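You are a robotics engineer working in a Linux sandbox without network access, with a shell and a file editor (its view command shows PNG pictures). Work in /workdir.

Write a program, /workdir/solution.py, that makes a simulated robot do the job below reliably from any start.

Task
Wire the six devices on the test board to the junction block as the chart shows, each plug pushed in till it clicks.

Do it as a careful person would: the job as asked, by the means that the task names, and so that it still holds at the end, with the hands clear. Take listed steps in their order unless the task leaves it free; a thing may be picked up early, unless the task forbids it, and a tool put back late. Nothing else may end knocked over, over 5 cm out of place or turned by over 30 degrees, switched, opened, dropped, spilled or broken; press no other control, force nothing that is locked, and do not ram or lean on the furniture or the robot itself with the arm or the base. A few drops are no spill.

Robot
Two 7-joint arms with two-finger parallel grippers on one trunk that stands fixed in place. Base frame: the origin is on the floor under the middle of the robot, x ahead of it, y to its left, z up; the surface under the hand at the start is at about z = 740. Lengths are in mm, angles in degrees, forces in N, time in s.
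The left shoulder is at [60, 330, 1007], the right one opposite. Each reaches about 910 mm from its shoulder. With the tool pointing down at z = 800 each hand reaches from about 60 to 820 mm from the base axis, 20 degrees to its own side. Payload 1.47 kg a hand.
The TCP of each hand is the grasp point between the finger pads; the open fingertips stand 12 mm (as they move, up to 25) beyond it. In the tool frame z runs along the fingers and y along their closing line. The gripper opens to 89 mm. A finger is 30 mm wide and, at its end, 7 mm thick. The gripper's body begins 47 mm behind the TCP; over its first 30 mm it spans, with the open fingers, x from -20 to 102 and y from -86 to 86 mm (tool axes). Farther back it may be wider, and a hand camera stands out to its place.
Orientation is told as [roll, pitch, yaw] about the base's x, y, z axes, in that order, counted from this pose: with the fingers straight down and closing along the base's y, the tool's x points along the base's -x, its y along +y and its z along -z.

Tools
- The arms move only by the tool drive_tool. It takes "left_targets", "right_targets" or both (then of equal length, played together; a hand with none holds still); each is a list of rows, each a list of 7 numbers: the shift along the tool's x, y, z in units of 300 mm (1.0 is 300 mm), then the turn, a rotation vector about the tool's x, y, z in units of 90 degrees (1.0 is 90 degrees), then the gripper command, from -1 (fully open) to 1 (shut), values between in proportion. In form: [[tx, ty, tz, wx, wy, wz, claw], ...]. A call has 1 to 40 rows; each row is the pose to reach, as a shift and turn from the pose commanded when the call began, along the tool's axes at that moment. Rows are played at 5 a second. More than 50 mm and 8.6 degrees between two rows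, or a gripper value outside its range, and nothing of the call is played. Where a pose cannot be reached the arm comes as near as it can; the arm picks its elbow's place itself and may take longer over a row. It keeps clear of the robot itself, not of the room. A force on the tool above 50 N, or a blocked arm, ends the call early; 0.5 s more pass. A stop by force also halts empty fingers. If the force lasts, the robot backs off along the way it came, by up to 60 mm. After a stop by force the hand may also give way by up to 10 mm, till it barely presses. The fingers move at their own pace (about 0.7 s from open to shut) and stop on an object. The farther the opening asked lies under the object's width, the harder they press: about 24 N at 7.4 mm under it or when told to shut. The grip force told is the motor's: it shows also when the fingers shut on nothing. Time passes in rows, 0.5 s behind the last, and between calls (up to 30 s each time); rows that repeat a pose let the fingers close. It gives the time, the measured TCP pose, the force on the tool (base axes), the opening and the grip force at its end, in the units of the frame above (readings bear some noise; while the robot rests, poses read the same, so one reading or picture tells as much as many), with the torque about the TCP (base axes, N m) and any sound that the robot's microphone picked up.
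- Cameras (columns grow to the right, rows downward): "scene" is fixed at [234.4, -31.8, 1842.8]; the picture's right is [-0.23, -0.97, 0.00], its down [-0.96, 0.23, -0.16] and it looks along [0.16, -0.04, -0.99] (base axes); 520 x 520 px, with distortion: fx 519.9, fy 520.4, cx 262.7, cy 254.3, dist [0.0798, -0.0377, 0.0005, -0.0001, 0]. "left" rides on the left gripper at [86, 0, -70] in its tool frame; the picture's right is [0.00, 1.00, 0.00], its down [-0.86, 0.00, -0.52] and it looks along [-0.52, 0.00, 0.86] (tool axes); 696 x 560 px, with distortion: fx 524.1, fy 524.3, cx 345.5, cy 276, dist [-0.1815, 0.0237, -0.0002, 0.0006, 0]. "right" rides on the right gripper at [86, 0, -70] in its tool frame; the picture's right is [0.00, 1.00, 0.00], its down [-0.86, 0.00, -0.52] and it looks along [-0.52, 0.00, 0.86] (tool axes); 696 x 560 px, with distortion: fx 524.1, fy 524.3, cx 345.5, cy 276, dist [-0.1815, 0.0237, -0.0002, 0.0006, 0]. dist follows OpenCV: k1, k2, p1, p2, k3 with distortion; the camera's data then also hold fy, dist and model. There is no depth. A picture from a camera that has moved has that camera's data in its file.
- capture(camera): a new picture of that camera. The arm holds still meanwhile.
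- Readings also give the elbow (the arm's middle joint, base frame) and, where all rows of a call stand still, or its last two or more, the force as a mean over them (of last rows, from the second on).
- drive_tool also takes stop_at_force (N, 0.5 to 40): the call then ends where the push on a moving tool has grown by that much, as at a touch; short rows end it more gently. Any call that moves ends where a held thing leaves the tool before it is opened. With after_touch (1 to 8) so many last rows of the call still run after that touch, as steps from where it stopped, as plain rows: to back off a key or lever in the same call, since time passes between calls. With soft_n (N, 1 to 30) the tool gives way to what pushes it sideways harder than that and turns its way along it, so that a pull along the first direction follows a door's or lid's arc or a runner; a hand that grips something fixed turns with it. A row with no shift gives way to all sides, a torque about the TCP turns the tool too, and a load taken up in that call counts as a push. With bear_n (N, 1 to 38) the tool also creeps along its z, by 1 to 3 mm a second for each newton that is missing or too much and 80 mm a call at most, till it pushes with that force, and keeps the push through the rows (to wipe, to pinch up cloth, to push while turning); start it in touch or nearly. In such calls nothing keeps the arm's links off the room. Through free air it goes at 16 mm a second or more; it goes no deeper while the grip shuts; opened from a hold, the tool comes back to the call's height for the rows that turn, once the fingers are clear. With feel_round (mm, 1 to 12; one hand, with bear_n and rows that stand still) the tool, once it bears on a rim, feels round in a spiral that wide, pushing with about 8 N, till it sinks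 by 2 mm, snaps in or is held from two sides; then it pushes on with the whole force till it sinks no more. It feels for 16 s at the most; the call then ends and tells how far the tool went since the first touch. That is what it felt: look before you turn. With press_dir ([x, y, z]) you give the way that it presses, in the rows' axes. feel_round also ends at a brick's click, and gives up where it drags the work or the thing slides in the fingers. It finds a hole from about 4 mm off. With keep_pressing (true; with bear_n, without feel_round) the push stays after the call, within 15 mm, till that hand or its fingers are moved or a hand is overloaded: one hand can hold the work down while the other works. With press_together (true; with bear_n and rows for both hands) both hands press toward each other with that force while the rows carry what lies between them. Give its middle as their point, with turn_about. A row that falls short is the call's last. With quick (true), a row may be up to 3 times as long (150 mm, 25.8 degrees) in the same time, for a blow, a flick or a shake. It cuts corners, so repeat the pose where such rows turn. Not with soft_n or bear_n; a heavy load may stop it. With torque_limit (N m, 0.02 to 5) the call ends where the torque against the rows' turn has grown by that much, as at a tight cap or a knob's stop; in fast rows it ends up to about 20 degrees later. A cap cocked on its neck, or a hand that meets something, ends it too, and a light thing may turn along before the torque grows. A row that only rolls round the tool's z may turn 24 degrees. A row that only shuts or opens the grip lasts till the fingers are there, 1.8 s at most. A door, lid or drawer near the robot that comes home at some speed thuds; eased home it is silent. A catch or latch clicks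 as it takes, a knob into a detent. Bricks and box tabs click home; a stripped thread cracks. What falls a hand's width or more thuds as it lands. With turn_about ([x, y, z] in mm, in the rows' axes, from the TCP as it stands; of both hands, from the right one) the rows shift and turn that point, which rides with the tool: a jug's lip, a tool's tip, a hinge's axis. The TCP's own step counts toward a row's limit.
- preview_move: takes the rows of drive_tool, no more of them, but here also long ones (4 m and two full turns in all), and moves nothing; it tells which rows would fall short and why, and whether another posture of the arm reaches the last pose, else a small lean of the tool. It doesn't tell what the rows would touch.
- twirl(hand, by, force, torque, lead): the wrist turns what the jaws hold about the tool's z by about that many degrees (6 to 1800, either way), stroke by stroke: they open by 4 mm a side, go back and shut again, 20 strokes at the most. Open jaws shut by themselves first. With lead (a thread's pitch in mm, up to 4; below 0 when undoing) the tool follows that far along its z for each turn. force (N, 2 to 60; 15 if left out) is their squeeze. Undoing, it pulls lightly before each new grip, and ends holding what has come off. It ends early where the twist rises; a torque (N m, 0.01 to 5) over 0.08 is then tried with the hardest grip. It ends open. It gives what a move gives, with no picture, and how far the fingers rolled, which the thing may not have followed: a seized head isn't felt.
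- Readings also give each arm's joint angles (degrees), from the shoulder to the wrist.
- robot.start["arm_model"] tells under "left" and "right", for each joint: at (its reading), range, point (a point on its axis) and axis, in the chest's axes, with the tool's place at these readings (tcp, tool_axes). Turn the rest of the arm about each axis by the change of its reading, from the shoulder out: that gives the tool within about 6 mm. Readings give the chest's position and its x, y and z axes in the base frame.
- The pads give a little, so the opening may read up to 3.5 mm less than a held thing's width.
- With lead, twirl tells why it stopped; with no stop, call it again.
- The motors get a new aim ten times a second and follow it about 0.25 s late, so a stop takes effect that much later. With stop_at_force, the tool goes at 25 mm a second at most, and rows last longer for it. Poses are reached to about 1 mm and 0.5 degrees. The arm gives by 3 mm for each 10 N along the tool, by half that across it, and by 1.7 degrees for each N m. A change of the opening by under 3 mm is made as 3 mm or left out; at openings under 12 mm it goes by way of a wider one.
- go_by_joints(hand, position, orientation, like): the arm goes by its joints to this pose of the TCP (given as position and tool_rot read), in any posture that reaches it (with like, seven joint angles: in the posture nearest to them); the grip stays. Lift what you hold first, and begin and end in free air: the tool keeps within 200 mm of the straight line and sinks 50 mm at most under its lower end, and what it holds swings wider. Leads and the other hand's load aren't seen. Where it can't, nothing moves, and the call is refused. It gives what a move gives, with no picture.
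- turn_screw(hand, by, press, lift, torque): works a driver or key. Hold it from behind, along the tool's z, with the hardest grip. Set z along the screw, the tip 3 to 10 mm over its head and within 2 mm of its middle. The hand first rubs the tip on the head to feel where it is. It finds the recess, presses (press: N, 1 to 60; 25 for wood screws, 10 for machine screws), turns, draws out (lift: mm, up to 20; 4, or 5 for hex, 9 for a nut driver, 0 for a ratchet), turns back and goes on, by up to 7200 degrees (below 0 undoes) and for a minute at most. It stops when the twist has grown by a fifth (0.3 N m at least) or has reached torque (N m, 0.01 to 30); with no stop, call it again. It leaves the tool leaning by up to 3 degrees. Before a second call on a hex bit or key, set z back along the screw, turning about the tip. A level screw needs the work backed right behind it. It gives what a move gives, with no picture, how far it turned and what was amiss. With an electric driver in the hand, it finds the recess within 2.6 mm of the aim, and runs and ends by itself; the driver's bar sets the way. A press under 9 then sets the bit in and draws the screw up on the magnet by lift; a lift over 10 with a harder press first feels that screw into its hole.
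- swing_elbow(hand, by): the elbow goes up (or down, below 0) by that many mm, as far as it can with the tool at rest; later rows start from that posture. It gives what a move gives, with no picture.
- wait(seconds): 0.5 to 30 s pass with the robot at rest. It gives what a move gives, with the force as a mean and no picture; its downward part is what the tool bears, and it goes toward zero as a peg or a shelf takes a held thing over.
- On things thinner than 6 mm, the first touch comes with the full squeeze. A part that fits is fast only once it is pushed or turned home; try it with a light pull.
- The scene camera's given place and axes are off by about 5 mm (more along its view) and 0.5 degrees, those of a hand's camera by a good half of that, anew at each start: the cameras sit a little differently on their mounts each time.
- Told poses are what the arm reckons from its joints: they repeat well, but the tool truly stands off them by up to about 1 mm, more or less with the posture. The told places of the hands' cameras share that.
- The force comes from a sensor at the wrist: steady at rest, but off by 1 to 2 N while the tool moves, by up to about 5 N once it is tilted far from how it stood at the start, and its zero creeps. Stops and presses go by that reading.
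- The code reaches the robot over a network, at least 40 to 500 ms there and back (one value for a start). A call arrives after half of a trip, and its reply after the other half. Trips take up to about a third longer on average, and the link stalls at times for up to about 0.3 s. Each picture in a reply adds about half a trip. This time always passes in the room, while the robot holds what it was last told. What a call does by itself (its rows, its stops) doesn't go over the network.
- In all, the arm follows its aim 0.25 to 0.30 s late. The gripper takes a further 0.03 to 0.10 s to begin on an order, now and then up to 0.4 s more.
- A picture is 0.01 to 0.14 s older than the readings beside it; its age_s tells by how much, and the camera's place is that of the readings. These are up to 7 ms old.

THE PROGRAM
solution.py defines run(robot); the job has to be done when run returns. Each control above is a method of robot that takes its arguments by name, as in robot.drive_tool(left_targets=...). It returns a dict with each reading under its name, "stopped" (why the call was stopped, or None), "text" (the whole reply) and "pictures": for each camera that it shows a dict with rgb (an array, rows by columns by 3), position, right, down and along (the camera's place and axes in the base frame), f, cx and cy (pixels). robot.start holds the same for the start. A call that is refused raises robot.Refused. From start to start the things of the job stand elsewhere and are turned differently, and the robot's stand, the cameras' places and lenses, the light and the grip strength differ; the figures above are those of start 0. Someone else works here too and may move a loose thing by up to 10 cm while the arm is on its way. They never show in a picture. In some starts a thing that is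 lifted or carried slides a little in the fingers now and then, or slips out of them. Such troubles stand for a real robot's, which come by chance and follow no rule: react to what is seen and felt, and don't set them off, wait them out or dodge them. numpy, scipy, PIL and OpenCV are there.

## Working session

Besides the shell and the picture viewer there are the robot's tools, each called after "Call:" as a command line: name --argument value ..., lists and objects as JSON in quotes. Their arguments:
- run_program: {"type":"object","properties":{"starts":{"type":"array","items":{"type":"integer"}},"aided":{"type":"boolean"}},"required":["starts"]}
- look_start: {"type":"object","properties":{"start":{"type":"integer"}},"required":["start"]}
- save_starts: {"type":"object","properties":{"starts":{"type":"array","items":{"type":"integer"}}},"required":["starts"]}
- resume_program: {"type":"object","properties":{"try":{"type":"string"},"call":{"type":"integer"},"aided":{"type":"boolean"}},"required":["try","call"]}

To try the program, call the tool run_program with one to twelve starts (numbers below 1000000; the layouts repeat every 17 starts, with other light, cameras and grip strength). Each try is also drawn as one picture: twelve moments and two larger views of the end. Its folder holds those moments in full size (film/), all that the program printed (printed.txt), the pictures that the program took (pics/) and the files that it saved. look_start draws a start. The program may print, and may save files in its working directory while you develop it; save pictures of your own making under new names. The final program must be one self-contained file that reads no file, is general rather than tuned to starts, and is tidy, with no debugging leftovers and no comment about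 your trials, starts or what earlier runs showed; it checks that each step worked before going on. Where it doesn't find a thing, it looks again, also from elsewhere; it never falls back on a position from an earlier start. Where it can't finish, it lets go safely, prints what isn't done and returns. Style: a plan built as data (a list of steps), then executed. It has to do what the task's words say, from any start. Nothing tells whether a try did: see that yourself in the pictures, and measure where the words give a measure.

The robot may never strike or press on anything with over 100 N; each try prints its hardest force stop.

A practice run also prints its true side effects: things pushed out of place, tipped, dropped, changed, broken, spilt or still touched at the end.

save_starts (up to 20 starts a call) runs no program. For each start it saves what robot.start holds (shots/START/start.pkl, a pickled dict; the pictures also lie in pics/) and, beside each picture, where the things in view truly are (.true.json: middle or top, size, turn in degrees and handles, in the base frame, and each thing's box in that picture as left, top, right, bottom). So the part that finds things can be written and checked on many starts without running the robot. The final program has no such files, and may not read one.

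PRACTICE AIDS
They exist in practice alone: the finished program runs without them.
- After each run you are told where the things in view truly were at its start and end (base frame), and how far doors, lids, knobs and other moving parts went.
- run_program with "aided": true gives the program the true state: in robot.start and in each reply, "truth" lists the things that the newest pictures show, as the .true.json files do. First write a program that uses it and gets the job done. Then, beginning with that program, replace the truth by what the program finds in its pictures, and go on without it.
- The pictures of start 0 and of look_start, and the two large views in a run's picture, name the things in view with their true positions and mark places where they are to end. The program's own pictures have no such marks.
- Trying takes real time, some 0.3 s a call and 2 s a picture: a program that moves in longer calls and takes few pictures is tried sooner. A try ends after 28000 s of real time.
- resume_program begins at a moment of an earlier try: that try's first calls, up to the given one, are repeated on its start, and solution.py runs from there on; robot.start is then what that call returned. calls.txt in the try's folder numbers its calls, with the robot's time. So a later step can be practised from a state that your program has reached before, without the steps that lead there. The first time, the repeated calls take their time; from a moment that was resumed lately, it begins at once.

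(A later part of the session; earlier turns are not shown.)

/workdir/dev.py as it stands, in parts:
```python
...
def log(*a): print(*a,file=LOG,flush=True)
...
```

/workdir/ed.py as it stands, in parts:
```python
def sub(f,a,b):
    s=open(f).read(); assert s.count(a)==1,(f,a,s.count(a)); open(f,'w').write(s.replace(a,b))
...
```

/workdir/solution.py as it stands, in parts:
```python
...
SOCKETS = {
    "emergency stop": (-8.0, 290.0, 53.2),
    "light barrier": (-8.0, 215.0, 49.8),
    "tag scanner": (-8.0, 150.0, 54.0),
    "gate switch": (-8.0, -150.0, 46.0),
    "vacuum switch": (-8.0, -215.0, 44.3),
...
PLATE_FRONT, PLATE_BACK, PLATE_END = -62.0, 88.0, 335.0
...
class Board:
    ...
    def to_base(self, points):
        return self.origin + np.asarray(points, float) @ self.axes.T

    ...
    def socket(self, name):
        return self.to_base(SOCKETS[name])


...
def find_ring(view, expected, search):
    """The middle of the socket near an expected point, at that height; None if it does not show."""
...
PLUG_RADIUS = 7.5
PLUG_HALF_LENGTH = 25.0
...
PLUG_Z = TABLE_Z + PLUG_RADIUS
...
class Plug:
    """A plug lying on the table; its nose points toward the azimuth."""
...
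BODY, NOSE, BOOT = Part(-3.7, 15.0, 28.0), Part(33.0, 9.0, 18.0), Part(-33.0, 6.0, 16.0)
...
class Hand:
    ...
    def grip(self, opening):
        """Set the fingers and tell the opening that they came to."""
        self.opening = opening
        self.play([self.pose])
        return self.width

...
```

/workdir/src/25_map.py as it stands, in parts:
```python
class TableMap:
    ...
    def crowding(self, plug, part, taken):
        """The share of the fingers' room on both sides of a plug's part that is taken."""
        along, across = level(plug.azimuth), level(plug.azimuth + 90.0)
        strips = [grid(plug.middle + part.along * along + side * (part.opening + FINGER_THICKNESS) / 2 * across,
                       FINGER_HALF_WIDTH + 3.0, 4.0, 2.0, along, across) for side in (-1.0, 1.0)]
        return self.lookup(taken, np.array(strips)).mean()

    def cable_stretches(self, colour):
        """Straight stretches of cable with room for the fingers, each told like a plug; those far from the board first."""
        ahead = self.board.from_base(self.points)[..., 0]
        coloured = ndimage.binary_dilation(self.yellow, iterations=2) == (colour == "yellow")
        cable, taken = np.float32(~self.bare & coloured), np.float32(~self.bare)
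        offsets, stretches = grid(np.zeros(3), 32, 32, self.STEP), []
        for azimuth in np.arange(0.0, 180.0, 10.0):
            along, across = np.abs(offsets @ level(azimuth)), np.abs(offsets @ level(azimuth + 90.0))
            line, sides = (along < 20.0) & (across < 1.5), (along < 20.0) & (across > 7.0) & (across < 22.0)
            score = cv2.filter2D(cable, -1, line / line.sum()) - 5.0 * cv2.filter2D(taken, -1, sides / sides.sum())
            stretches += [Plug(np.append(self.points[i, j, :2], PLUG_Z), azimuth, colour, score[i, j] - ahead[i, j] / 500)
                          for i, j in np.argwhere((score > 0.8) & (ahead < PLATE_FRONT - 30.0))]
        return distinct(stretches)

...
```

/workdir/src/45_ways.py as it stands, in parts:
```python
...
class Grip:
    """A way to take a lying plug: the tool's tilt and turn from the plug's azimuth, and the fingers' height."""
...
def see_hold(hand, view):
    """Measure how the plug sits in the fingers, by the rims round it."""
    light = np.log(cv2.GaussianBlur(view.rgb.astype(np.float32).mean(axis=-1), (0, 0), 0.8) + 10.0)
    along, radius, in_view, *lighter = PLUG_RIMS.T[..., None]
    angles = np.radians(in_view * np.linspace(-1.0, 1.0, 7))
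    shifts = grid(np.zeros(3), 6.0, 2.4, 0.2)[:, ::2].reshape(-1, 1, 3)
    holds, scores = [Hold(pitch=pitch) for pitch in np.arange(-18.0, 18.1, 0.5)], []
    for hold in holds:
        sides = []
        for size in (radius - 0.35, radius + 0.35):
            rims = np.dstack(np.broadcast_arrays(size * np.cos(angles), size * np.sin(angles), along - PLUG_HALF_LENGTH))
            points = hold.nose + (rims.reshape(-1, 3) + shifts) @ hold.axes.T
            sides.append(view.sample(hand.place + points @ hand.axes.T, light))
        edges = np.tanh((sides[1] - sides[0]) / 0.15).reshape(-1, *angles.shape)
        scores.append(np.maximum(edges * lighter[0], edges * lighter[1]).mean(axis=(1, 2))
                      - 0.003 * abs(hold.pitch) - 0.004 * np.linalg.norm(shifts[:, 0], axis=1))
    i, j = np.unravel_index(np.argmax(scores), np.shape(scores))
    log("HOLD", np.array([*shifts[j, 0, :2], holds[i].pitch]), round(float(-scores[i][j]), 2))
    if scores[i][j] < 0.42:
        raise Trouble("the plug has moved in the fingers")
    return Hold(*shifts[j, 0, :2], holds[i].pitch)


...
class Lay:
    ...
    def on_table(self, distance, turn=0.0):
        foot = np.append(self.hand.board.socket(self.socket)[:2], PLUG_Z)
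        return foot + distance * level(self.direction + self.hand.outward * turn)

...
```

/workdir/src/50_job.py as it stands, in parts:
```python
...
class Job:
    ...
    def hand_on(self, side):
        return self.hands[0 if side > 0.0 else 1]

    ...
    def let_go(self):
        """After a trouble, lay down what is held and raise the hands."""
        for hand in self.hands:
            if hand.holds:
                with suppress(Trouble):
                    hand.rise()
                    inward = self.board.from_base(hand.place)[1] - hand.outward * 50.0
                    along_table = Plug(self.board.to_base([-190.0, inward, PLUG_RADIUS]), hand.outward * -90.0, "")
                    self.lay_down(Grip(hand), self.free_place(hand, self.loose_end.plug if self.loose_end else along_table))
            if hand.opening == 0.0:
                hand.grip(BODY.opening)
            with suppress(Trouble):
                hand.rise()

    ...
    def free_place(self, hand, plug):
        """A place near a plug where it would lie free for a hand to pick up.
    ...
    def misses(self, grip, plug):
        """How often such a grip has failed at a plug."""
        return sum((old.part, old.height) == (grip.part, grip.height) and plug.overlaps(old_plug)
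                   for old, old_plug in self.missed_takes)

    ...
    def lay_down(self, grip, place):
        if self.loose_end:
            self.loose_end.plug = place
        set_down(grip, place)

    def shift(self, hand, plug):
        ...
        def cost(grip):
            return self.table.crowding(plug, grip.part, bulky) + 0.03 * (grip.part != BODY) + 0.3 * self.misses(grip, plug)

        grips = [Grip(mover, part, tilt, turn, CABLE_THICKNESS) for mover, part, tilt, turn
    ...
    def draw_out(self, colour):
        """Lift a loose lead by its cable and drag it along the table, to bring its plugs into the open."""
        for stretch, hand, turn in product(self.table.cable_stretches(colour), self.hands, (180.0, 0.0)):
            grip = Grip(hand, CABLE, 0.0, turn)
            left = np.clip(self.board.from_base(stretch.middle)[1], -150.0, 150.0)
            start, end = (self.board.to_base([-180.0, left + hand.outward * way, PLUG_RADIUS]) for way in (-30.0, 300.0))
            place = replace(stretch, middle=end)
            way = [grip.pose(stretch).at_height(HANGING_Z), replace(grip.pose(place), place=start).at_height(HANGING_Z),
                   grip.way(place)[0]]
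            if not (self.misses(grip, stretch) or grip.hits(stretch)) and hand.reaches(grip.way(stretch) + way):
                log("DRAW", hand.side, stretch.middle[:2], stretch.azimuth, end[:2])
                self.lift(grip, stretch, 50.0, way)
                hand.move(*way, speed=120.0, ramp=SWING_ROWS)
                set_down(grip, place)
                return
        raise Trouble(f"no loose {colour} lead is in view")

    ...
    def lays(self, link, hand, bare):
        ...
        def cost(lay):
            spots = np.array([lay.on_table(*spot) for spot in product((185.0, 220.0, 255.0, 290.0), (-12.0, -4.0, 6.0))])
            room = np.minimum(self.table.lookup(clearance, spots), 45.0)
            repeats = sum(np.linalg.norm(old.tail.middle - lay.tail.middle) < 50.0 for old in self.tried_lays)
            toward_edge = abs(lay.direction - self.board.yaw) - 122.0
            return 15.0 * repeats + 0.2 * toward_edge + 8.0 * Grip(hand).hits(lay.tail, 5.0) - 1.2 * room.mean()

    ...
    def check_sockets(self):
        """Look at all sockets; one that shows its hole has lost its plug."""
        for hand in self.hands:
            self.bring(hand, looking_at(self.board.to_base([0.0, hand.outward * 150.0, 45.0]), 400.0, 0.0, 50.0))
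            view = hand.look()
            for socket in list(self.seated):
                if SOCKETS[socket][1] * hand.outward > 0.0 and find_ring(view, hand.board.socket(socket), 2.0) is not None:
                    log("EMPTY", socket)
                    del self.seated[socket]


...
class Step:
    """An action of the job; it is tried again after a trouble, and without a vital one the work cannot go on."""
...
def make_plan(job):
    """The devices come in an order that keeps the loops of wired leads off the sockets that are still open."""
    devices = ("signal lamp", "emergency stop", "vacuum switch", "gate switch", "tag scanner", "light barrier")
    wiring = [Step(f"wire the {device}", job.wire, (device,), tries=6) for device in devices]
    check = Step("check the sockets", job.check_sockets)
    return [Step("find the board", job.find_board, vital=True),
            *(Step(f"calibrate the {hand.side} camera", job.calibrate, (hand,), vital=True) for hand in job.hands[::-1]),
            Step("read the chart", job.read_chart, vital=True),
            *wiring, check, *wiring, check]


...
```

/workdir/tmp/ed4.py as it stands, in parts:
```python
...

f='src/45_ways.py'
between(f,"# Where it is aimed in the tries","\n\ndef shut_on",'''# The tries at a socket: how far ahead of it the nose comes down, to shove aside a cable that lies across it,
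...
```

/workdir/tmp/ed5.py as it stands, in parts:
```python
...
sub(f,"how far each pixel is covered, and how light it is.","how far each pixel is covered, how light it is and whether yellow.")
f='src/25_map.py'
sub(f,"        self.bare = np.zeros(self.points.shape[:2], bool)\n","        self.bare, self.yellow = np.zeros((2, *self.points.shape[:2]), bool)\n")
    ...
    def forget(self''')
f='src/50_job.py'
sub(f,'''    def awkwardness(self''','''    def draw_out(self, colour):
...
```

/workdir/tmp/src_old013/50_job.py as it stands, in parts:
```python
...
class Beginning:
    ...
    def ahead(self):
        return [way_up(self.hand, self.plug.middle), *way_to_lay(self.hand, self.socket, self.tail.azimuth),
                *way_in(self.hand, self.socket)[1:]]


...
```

```bash
cd /workdir; export OMP_NUM_THREADS=1; cat t23.py; ls runs | tail -30 | tr '\n' ' '
```

```text
# all lays: curl vs outcome
import sys,glob,re,pickle,numpy as np
from off import *; from sol import *
rows=[]
for d in sorted(glob.glob('runs/'+sys.argv[1]+'*')):
    run=d.split('/')[1]; L=open(d+'/log.txt').read().split('\n'); m,b=calib(run); st=None
    for i,l in enumerate(L):
        if l.startswith(('CHOOSE','AGAIN')):
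            col=re.findall(r"colour='(\w+)'",l)[0]; sock=re.findall(r'\) (?:(?:left|right) \[.*?\] )?([a-z 0-9]+) \[',l)[0]; dr=int(re.findall(r'\] (-?\d+)',l)[-1]); st='pick'; again=l[0]=='A'; last=None; curl=None; sh=0
        if st=='pick' and l.startswith('SHIFT'): sh+=1
        if st=='pick' and ' look_for' in l and 'capture' in l: last=int(l.split()[0])
        if st=='pick' and ' take<' in l: tk=np.array([float(x) for x in re.findall(r'\[([^\]]*)\]',l)[0].split()]); 
        if st=='pick' and 'snap' in l:
            st='tail'
            if last and not again:
                T=pickle.load(open(f'{d}/c{last}.pkl','rb'))['truth']; P=[np.array(t['centre']) for t in T if t['name']==col+' plug']
                P.sort(key=lambda p:np.linalg.norm((p-tk)[:2]))
                v=view(run,last); pl=[p for p in TableView(v).plugs(b,P[0],30,30)]
                if len(P)>1 and pl:
                    pl=min(pl,key=lambda p:np.linalg.norm(p.middle-P[0])); curl=round((P[1]-P[0])@level(pl.azimuth-90)*np.sign(dr))
            before=[np.array(t['centre']) for t in pickle.load(open(f'{d}/c{last}.pkl','rb'))['truth']] if last else []
        if st=='tail' and l.startswith('FOUND'):
            c=int(L[i-1].split()[0]); T=pickle.load(open(f'{d}/c{c}.pkl','rb'))['truth']; s=b.socket(sock); ex=s+235*level(dr)
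            P=[t for t in T if t['name']==col+' plug' and t['centre'][2]<785]
            f=re.findall(r'array\(\[([^\]]*)\]\), (-?\d+)',l)
            if f:
                p=s+235*level(dr-5*np.sign(dr))+[*map(float,f[0][0].split(',')),0]; az=19+int(f[0][1])*np.sign(dr)
                out=(round(np.linalg.norm((p-s)[:2])),round(np.sign(dr)*wrap(azimuth_of(p-s)-dr)),int(az))
            else:
                P=[t for t in P if t['centre'][2]<738]; out=('edge',[(round(np.linalg.norm((np.array(t['centre'])-s)[:2])),round(np.sign(dr)*wrap(azimuth_of(np.array(t['centre'])-s)-dr))) for t in P])
            rows.append((999 if curl is None else curl,run[9:],c,sock[:6],dr,sh,out)); st=None
for r in sorted(rows,key=lambda r:r[0]): print(*r)
016_start4 016_start5 016_start7 017_start17 017_start19 017_start21 017_start22 017_start23 017_start24 017_start26 017_start28 018_start22 019_start22 020_start29 020_start30 020_start31 020_start32 020_start33 020_start35 020_start37 020_start42 021_start30 022_start34 022_start36 022_start38 022_start40 022_start43 022_start44 022_start45 022_start49 
```

```bash
cd /workdir; for d in runs/020_* runs/022_*; do grep -E "^(CHOOSE|AGAIN|SHIFT|FOUND|TROUBLE)" $d/log.txt | sed -E 's/Link\(device=.([a-z ]+)., colour=.[a-z]+., port=.[a-z 0-9]+.\)/\1/' | awk '{printf "%s\n",$0}' > tmp/$(basename $d).ev; done; cut -c1-130 tmp/022_start34.ev tmp/022_start38.ev
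```

```text
CHOOSE signal lamp right [ 384.6 -376.5] signal lamp [ 398.9 -611.6] -138 -68 12
FOUND True (array([-0., -0.]), -1, 'crowd', np.float64(0.0), 'hits', np.False_)
FOUND True (array([67., 38.]), 3, 'crowd', np.float64(0.07), 'hits', np.False_)
FOUND True (array([ 0., -0.]), -1, 'crowd', np.float64(0.07), 'hits', np.False_)
SHIFT right [ 466.2 -574. ] -155 [ 377.5 -586.8] -141 33.0 0.0 180.0 [0.05, 0.03, 0.15]
FOUND True (array([-0., -1.]), -22, 'crowd', np.float64(0.0), 'hits', np.False_)
CHOOSE emergency stop left [433.1 333.6] port 2 [385.5  50. ] 146 -58 10
FOUND True (array([-0.,  1.]), 0, 'crowd', np.float64(0.0), 'hits', np.False_)
FOUND True (array([ -6., -13.]), -3, 'crowd', np.float64(0.0), 'hits', np.False_)
CHOOSE vacuum switch right [ 443.8 -407.9] vacuum switch [ 424.4 -557.3] -130 -53 8
FOUND True (array([-1., -0.]), 1, 'crowd', np.float64(0.0), 'hits', np.False_)
FOUND True (array([ -8., -43.]), -7, 'crowd', np.float64(0.0), 'hits', np.False_)
CHOOSE gate switch right [452.8 236.3] gate switch [ 398.8 -471.6] -138 -20 6
FOUND True (array([-0.,  1.]), 0, 'crowd', np.float64(0.0), 'hits', np.False_)
FOUND True (array([-9., 10.]), 7, 'crowd', np.float64(0.0), 'hits', np.False_)
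CHOOSE tag scanner left [456.2 -89.6] port 1 [396.2  96.4] 142 -54 4
FOUND True (array([-0.,  1.]), 0, 'crowd', np.float64(0.0), 'hits', np.False_)
FOUND True None
FOUND False None
FOUND False None
FOUND False None
TROUBLE the grey plug is not where it should be
AGAIN tag scanner tag scanner [388.2 161.4] 142
FOUND True (array([-26.,  16.]), -9, 'crowd', np.float64(0.0), 'hits', np.False_)
CHOOSE light barrier left [295.9 -90.9] light barrier [425.3 258.6] 130 6 2
FOUND True (array([1., 0.]), -1, 'crowd', np.float64(0.35), 'hits', np.False_)
SHIFT left [296.8 -90.5] -174 [ 340.5 -205.7] -144 -3.7 0.0 180.0 [0.35, 0.99, 0.35]
TROUBLE the fingers did not come down on the table
CHOOSE light barrier left [310.6 -72.2] light barrier [425.3 258.6] 130 11 2
FOUND True (array([-1.,  0.]), 0, 'crowd', np.float64(0.37), 'hits', np.False_)
SHIFT left [310.1 -71.7] 164 [345.4  -0. ] 144 -33.0 0.0 180.0 [0.37, 0.61, 0.16]
FOUND True (array([-3.,  3.]), -7, 'crowd', np.float64(0.0), 'hits', np.False_)
FOUND True None
FOUND False None
FOUND False None
FOUND False None
TROUBLE the grey plug is not where it should be
AGAIN light barrier port 4 [396.2  -5.6] 142
FOUND True (array([-34.,  56.]), -13, 'crowd', np.float64(0.0), 'hits', np.False_)
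FOUND True (array([-1.,  0.]), 0, 'crowd', np.float64(0.0), 'hits', np.False_)
CHOOSE signal lamp right [ 533.1 -181.8] signal lamp [ 504.2 -448.6] -122 -62 12
FOUND True (array([-1., -0.]), 0, 'crowd', np.float64(0.02), 'hits', np.False_)
FOUND True (array([-20.,  76.]), -65, 'crowd', np.float64(0.24), 'hits', np.False_)
FOUND True (array([-2., -3.]), -12, 'crowd', np.float64(0.27), 'hits', np.False_)
SHIFT right [ 482.1 -376.1] 143 [ 438.5 -451.7] -129 33.0 0.0 180.0 [0.19, 0.12, 0.48]
FOUND True (array([-6.,  3.]), -8, 'crowd', np.float64(0.0), 'hits', np.False_)
CHOOSE emergency stop left [398.2 376.4] emergency stop [501.2 550.9] 122 -80 10
FOUND True (array([-0.,  0.]), 1, 'crowd', np.float64(0.0), 'hits', np.False_)
FOUND True (array([-57., -44.]), 26, 'crowd', np.float64(0.0), 'hits', np.False_)
FOUND True (array([-0.,  0.]), 0, 'crowd', np.float64(0.0), 'hits', np.False_)
CHOOSE vacuum switch right [409.8 113.8] port 6 [ 447.1 -194.8] -142 -41 8
FOUND True (array([-2., -0.]), 0, 'crowd', np.float64(0.0), 'hits', np.False_)
FOUND True (array([ 12., -36.]), 21, 'crowd', np.float64(0.0), 'hits', np.False_)
CHOOSE gate switch left [595.9 475.8] port 3 [445.5 228.5] 142 29 6
FOUND True (array([ 0., -0.]), 0, 'crowd', np.float64(0.0), 'hits', np.True_)
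SHIFT left [596.3 475.4] 77 [541.9 541.8] 90 -3.7 0.0 0.0 [0.0, 0.03, 0.04]
FOUND True (array([-0.,  1.]), 0, 'crowd', np.float64(0.0), 'hits', np.False_)
FOUND True (array([ 11., -32.]), -26, 'crowd', np.float64(0.0), 'hits', np.False_)
CHOOSE tag scanner left [498.9  68.7] port 1 [445.2 296.5] 142 -51 5
FOUND True (array([ 0., -0.]), 0, 'crowd', np.float64(0.0), 'hits', np.False_)
FOUND True None
FOUND False None
FOUND False None
FOUND False None
TROUBLE the grey plug is not where it should be
AGAIN tag scanner tag scanner [436.9 361.5] 142
FOUND True (array([-30.,  -6.]), 3, 'crowd', np.float64(0.0), 'hits', np.False_)
CHOOSE light barrier right [ 421.4 -327. ] port 4 [ 447.2 -126.8] -142 30 3
FOUND True (array([-1., -0.]), 0, 'crowd', np.float64(0.21), 'hits', np.False_)
SHIFT right [ 420.2 -327.4] -170 [ 436.7 -381.1] -156 33.0 0.0 180.0 [0.21, 0.03, 0.44]
FOUND True (array([1., 3.]), 2, 'crowd', np.float64(0.0), 'hits', np.False_)
FOUND True None
FOUND False None
FOUND False None
FOUND False None
TROUBLE the grey plug is not where it should be
AGAIN light barrier port 4 [ 498.2 -167.7] -126
FOUND True (array([-29., -53.]), 30, 'crowd', np.float64(0.0), 'hits', np.False_)
FOUND True (array([-0., -1.]), -1, 'crowd', np.float64(0.0), 'hits', np.False_)
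```

```bash
cd /workdir; export OMP_NUM_THREADS=1; python3 - <<'E'
import glob,re,collections
S=collections.defaultdict(lambda:[0,0,0])
for f in sorted(glob.glob('tmp/02[02]_*.ev')):
    L=open(f).read().split('\n')
    idx=[i for i,l in enumerate(L) if l.startswith(('CHOOSE','AGAIN'))]
    for a,b in zip(idx,idx[1:]+[len(L)]):
        l=L[a]; dr=abs(int(re.findall(r'\] (-?\d+)',l)[-1]))
        kind='port' if re.search(r'port \d \[',l) else 'dev'
        blk=L[a+1:b]
        lost=any('not where' in x for x in blk)
        tr=any(x.startswith('TROUBLE') and 'not where' not in x for x in blk)
        if tr and not lost: continue
        k=(l[:5],kind,dr); S[k][0]+=1; S[k][1]+=lost
for k in sorted(S): print(k,S[k][:2])
E
```

```text
('AGAIN', 'dev', 122) [2, 0]
('AGAIN', 'dev', 130) [2, 0]
('AGAIN', 'dev', 142) [3, 0]
('AGAIN', 'port', 122) [1, 0]
('AGAIN', 'port', 126) [2, 0]
('AGAIN', 'port', 138) [1, 1]
('AGAIN', 'port', 142) [5, 0]
('AGAIN', 'port', 146) [1, 0]
('CHOOS', 'dev', 122) [12, 0]
('CHOOS', 'dev', 130) [10, 5]
('CHOOS', 'dev', 134) [1, 0]
('CHOOS', 'dev', 138) [4, 1]
('CHOOS', 'dev', 142) [12, 2]
('CHOOS', 'dev', 146) [6, 1]
('CHOOS', 'port', 130) [1, 0]
('CHOOS', 'port', 138) [1, 0]
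('CHOOS', 'port', 142) [32, 6]
('CHOOS', 'port', 146) [8, 0]
```

```bash
cd /workdir; cp -r src tmp/src_022; cat > mk.sh <<'E'
#!/bin/bash
# mk.sh [experiment.py] : dev build ; mk.sh final : plain build without the log lines
cd /workdir
if [ "$1" = final ]; then cat src/*.py | grep -vE '^\s*log\(' > solution.py; else cat src/*.py $1 dev.py > solution.py; fi
cat src/*.py > sol.py; python3 -m py_compile solution.py
E
./mk.sh final; awk 'length>120{print FILENAME":"FNR": "length}' solution.py; grep -n "log(" solution.py | cut -c1-100; python3 -m pyflakes solution.py 2>&1 | head; python3 - <<'E'
import ast,re
src=open('/workdir/solution.py').read(); t=ast.parse(src)
names=set()
for n in ast.walk(t):
    if isinstance(n,(ast.FunctionDef,ast.ClassDef)): names.add(n.name)
    if isinstance(n,ast.Name) and isinstance(n.ctx,ast.Store): names.add(n.id)
    if isinstance(n,ast.Attribute) and isinstance(n.ctx,ast.Store): names.add(n.attr)
    if isinstance(n,ast.alias): names.add(n.asname or n.name)
    if isinstance(n,ast.arg): names.add(n.arg)
print([n for n in names if len(re.findall(r'\b'+re.escape(n)+r'\b',src))<2])
for f in ast.walk(t):
    if isinstance(f,ast.FunctionDef):
        st={n.id for n in ast.walk(f) if isinstance(n,ast.Name) and isinstance(n.ctx,ast.Store)}|{a.arg for a in f.args.args}
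        ld={n.id for n in ast.walk(f) if isinstance(n,ast.Name) and isinstance(n.ctx,ast.Load)}
        if st-ld-{'_','self'}: print(f.name,st-ld-{'_'})
E
cat ed.py
```

```text
solution.py:476: 123
solution.py:485: 122
solution.py:928: 121
solution.py:1159: 124
solution.py:1278: 123
solution.py:1295: 121
solution.py:1330: 121
solution.py:1448: 123
solution.py:1470: 121
196:    slope_x, slope_y = np.gradient(ndimage.gaussian_filter(np.log(grey + 10.0), 0.4 / step), ste
329:        self.light = np.log(light).astype(np.float32)
920:    light = np.log(cv2.GaussianBlur(view.rgb.astype(np.float32).mean(axis=-1), (0, 0), 0.8) + 10
python3.13: No module named pyflakes
['run']
def sub(f,a,b):
    s=open(f).read(); assert s.count(a)==1,(f,a,s.count(a)); open(f,'w').write(s.replace(a,b))
def between(f,a,b,new):
    s=open(f).read(); i=s.index(a); j=s.index(b,i) if b else len(s); open(f,'w').write(s[:i]+new+s[j:])
```

```bash
cd /workdir; export OMP_NUM_THREADS=1; (timeout 500 python3 t23.py 022 > tmp/l22.txt 2>&1 &) ; timeout 500 python3 t23.py 020 > tmp/l20.txt 2>&1; sleep 5; cat tmp/l20.txt tmp/l22.txt | sort -n | awk '{c=$1; k=(c==999)?"again":(c<-15?"neg":(c>15?"pos":"zero")); n[k]++; if($0~/edge/) e[k]++} END{for(k in n) print k,n[k],e[k]}'; cat tmp/l20.txt tmp/l22.txt | sort -n | grep edge | cut -c1-100
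```

```text
again 26 1
neg 6 2
pos 76 14
-95 34 471 light  130 1 ('edge', [(342, 22)])
-70 38 453 port 4 -142 1 ('edge', [(339, 14)])
33 34 339 port 1 142 0 ('edge', [(341, 14)])
39 31 84 signal -130 0 ('edge', [])
41 31 188 emerge 138 0 ('edge', [(331, 17)])
42 29 242 port 3 142 0 ('edge', [(339, 14)])
42 33 63 signal -146 0 ('edge', [(336, 9)])
42 36 182 port 6 -142 0 ('edge', [(338, 14)])
42 36 415 light  130 0 ('edge', [(341, 22)])
42 37 121 emerge 142 0 ('edge', [(338, 11)])
42 42 142 emerge 142 0 ('edge', [(337, 12)])
42 45 381 light  130 0 ('edge', [(341, 22)])
42 49 419 light  130 0 ('edge', [(339, 23)])
43 30 305 gate s -142 0 ('edge', [])
44 38 338 port 1 142 0 ('edge', [(339, 15)])
46 30 195 port 6 -142 0 ('edge', [(324, 20)])
999 31 433 port 3 138 0 ('edge', [])
```

```bash
cd /workdir; grep -n -A16 "^CHOOSE" runs/022_start34/log.txt | grep -E "lay_and" | head -8 | cut -c1-170; python3 - <<'E'
import glob,re,numpy as np
rows=[]
for d in sorted(glob.glob('runs/02[02]_*')):
    L=open(d+'/log.txt').read().split('\n')
    idx=[i for i,l in enumerate(L) if l.startswith(('CHOOSE','AGAIN'))]
    for a,b in zip(idx,idx[1:]+[len(L)]):
        blk=L[a+1:b]
        lost=any('not where' in x for x in blk)
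        tr=any(x.startswith('TROUBLE') and 'not where' not in x for x in blk)
        if tr and not lost: continue
        lay=[x for x in blk if re.match(r'\d+ lay_and_plug_in<',x)]
        sw=any(re.match(r'\d+ swing<prepare',x) for x in blk[blk.index(lay[0]):blk.index(lay[-1])]) if lay else None
        if len(lay)<5: continue
        P=[np.array([float(v) for v in re.findall(r'\[([^\]]*)\]',x)[0].split()]) for x in lay]
        Y=[np.array([float(v) for v in re.findall(r'\[([^\]]*)\]',x)[1].split()]) for x in lay]
        pre=blk[blk.index(lay[0])-1]; y0=[float(v) for v in re.findall(r'\[([^\]]*)\]',pre)[1].split()]
        sgn=1 if ' L ' in lay[0] else -1
        dv=P[-4]-P[-5]
        rows.append((L[a][:5],int(lost),int(sw),int(np.linalg.norm(dv)),int(sgn*dv[1]),int(sgn*((Y[-5][2]-y0[2]+180)%360-180))))
import collections
F=[r for r in rows if r[0]=='CHOOS']
print('swing',collections.Counter((r[2],r[1]) for r in F))
print('lost ',sorted((r[4],r[5]) for r in F if r[1]))
print('ok   ',sorted((r[4],r[5]) for r in F if not r[1]))
print('again',sorted((r[4],r[5],r[1]) for r in rows if r[0]=='AGAIN'))
E
```

```text
46-44 lay_and_plug_in<begin R t84/112 [ 329.3 -343.3 1200. ] [  0  31 140] F [-0.3 -0.3 -0.3] w 15.2 j [ 13 -52   3 128 -23  87  54] 
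47-45 lay_and_plug_in<begin R t87/119 [ 289.7 -592.3 1200.5] [  0  50 150] F [ 0.1  0.  -0.2] w 15.2 j [ 14 -79 -30 140 -52  68  22] 
48-46 lay_and_plug_in<begin R t89/122 [ 290.2 -592.2 1165.4] [  0  50 150] F [-0.1  0.  -0.1] w 15.2 j [ 12 -83 -33 146 -54  65  23] 
49-47 lay_and_plug_in<begin R t92/129 [ 311.1 -579.8 1135.1] [  0  50 150] F [-0.1 -0.1 -0.1] w 15.2 j [ 12 -83 -36 151 -58  61  27] 
50-48 lay_and_plug_in<begin R t97/138 [ 551.9 -436.   926.6] [  0  50 150] F [ 0.  -0.4 -0.1] w 14.8 j [  61  -17  -71  142 -108   27  110] 
51-49 plug_in<lay_and_plug_in R t98/141 [ 551.7 -435.7  926.5] [  0  50 150] F [-0.2 -0.2 -0.3] w 14.8 j [  61  -17  -71  142 -108   27  110] 
141-121 lay_and_plug_in<begin L t233/346 [ 368.9  290.2 1200.1] [   0   31 -151] F [ 0.2  0.3 -1.3] w 14.8 j [-13 -51  19 126  -1  76  32] 
143-123 lay_and_plug_in<begin L t239/359 [ 269.4   35.  1200.2] [   0   50 -160] F [ 0.2  0.4 -0.5] w 14.8 j [ 49 -25  28 114 -38  92  93] 
swing Counter({(0, 0): 58, (1, 0): 14, (0, 1): 13, (1, 1): 2})
lost  [(-218, 63), (-113, 137), (6, -60), (48, 98), (57, -50), (86, 116), (159, 139), (161, 101), (222, 84), (229, 27), (253, -58), (262, -35), (300, 89), (311, 94), (336, 60)]
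ok    [(-266, -169), (-258, 145), (-255, 129), (-225, 120), (-225, 121), (-213, 104), (-213, 114), (-212, 104), (-187, 127), (-182, -55), (-182, 40), (-151, -60), (-126, 67), (-124, -53), (-96, 37), (-90, -67), (-54, 59), (-29, -71), (-8, 79), (4, -62), (7, 149), (16, 88), (41, 111), (58, 106), (62, 128), (67, -121), (82, 91), (89, 59), (110, 96), (115, -99), (117, 38), (118, 59), (118, 74), (132, 82), (173, -59), (175, -15), (179, -61), (180, 81), (181, -68), (182, -91), (190, 36), (195, -65), (219, 116), (221, 105), (224, 132), (225, -51), (230, 47), (238, -88), (238, -66), (240, -55), (241, -55), (248, -53), (251, -90), (252, -89), (253, -54), (253, 99), (262, -79), (264, -99), (265, -114), (273, -94), (285, -71), (286, -115), (289, -55), (311, -137), (326, -111), (349, -98), (378, 43), (386, 46), (412, -90), (515, -131), (555, -140), (649, -147)]
again [(-102, -31, 0), (-85, -35, 0), (-85, -35, 0), (-84, -36, 0), (-82, -28, 0), (-66, -20, 0), (141, -41, 1), (185, -36, 0), (190, -41, 0), (193, -31, 0), (194, -30, 0), (211, -15, 0), (233, -6, 0), (234, 16, 0), (242, 1, 0), (275, -14, 0), (330, -4, 0)]
```

```bash
cd /workdir; python3 - <<'E'
from ed import *
sub('src/25_map.py','"""Straight stretches of cable with room for the fingers, each told like a plug; those far from the board first."""',
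    '"""Straight stretches of cable with room for the fingers, told like plugs; those far from the board first."""')
sub('src/25_map.py','''            stretches += [Plug(np.append(self.points[i, j, :2], PLUG_Z), azimuth, colour, score[i, j] - ahead[i, j] / 500)
                          for i, j in np.argwhere((score > 0.8) & (ahead < PLATE_FRONT - 30.0))]
''','''            for i, j in np.argwhere((score > 0.8) & (ahead < PLATE_FRONT - 30.0)):
                middle = np.append(self.points[i, j, :2], PLUG_Z)
                stretches.append(Plug(middle, azimuth, colour, score[i, j] - ahead[i, j] / 500))
''')
sub('src/45_ways.py','''            rims = np.dstack(np.broadcast_arrays(size * np.cos(angles), size * np.sin(angles), along - PLUG_HALF_LENGTH))
''','''            rims = np.dstack(np.broadcast_arrays(size * np.cos(angles), size * np.sin(angles),
                                                 along - PLUG_HALF_LENGTH))
''')
sub('src/50_job.py','''                    self.lay_down(Grip(hand), self.free_place(hand, self.loose_end.plug if self.loose_end else along_table))
''','''                    near = self.loose_end.plug if self.loose_end else along_table
                    self.lay_down(Grip(hand), self.free_place(hand, near))
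''')
sub('src/50_job.py','''            return self.table.crowding(plug, grip.part, bulky) + 0.03 * (grip.part != BODY) + 0.3 * self.misses(grip, plug)
''','''            return (self.table.crowding(plug, grip.part, bulky) + 0.03 * (grip.part != BODY)
                    + 0.3 * self.misses(grip, plug))
''')
sub('src/50_job.py','''            start, end = (self.board.to_base([-180.0, left + hand.outward * way, PLUG_RADIUS]) for way in (-30.0, 300.0))
''','''            start, end = (self.board.to_base([-180.0, left + hand.outward * outward, PLUG_RADIUS])
                          for outward in (-30.0, 300.0))
''')
sub('src/50_job.py','''            spots = np.array([lay.on_table(*spot) for spot in product((185.0, 220.0, 255.0, 290.0), (-12.0, -4.0, 6.0))])
''','''            spots = np.array([lay.on_table(distance, turn)
                              for distance, turn in product((185.0, 220.0, 255.0, 290.0), (-12.0, -4.0, 6.0))])
''')
sub('src/50_job.py','''            for socket in list(self.seated):
                if SOCKETS[socket][1] * hand.outward > 0.0 and find_ring(view, hand.board.socket(socket), 2.0) is not None:
''','''            for socket in [socket for socket in self.seated if self.hand_on(SOCKETS[socket][1]) is hand]:
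                if find_ring(view, hand.board.socket(socket), 2.0) is not None:
''')
sub('src/50_job.py','''    check = Step("check the sockets", job.check_sockets)
    return [Step("find the board", job.find_board, vital=True),
            *(Step(f"calibrate the {hand.side} camera", job.calibrate, (hand,), vital=True) for hand in job.hands[::-1]),
''','''    calibration = [Step(f"calibrate the {hand.side} camera", job.calibrate, (hand,), vital=True)
                   for hand in reversed(job.hands)]
    check = Step("check the sockets", job.check_sockets)
    return [Step("find the board", job.find_board, vital=True),
            *calibration,
''')
sub('src/50_job.py','''    """The devices come in an order that keeps the loops of wired leads off the sockets that are still open."""''',
'''    """The steps of the job; the second round of wiring does only what the first one has left.

    The devices come in an order that keeps the loops of wired leads off the sockets that are still open.
    """''')
E
./mk.sh final; awk 'length>120{print FILENAME":"FNR": "length}' solution.py; wc -l solution.py; grep -nE "open\(|pickle|truth|time\." solution.py | head
```

```text
1505 solution.py
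```

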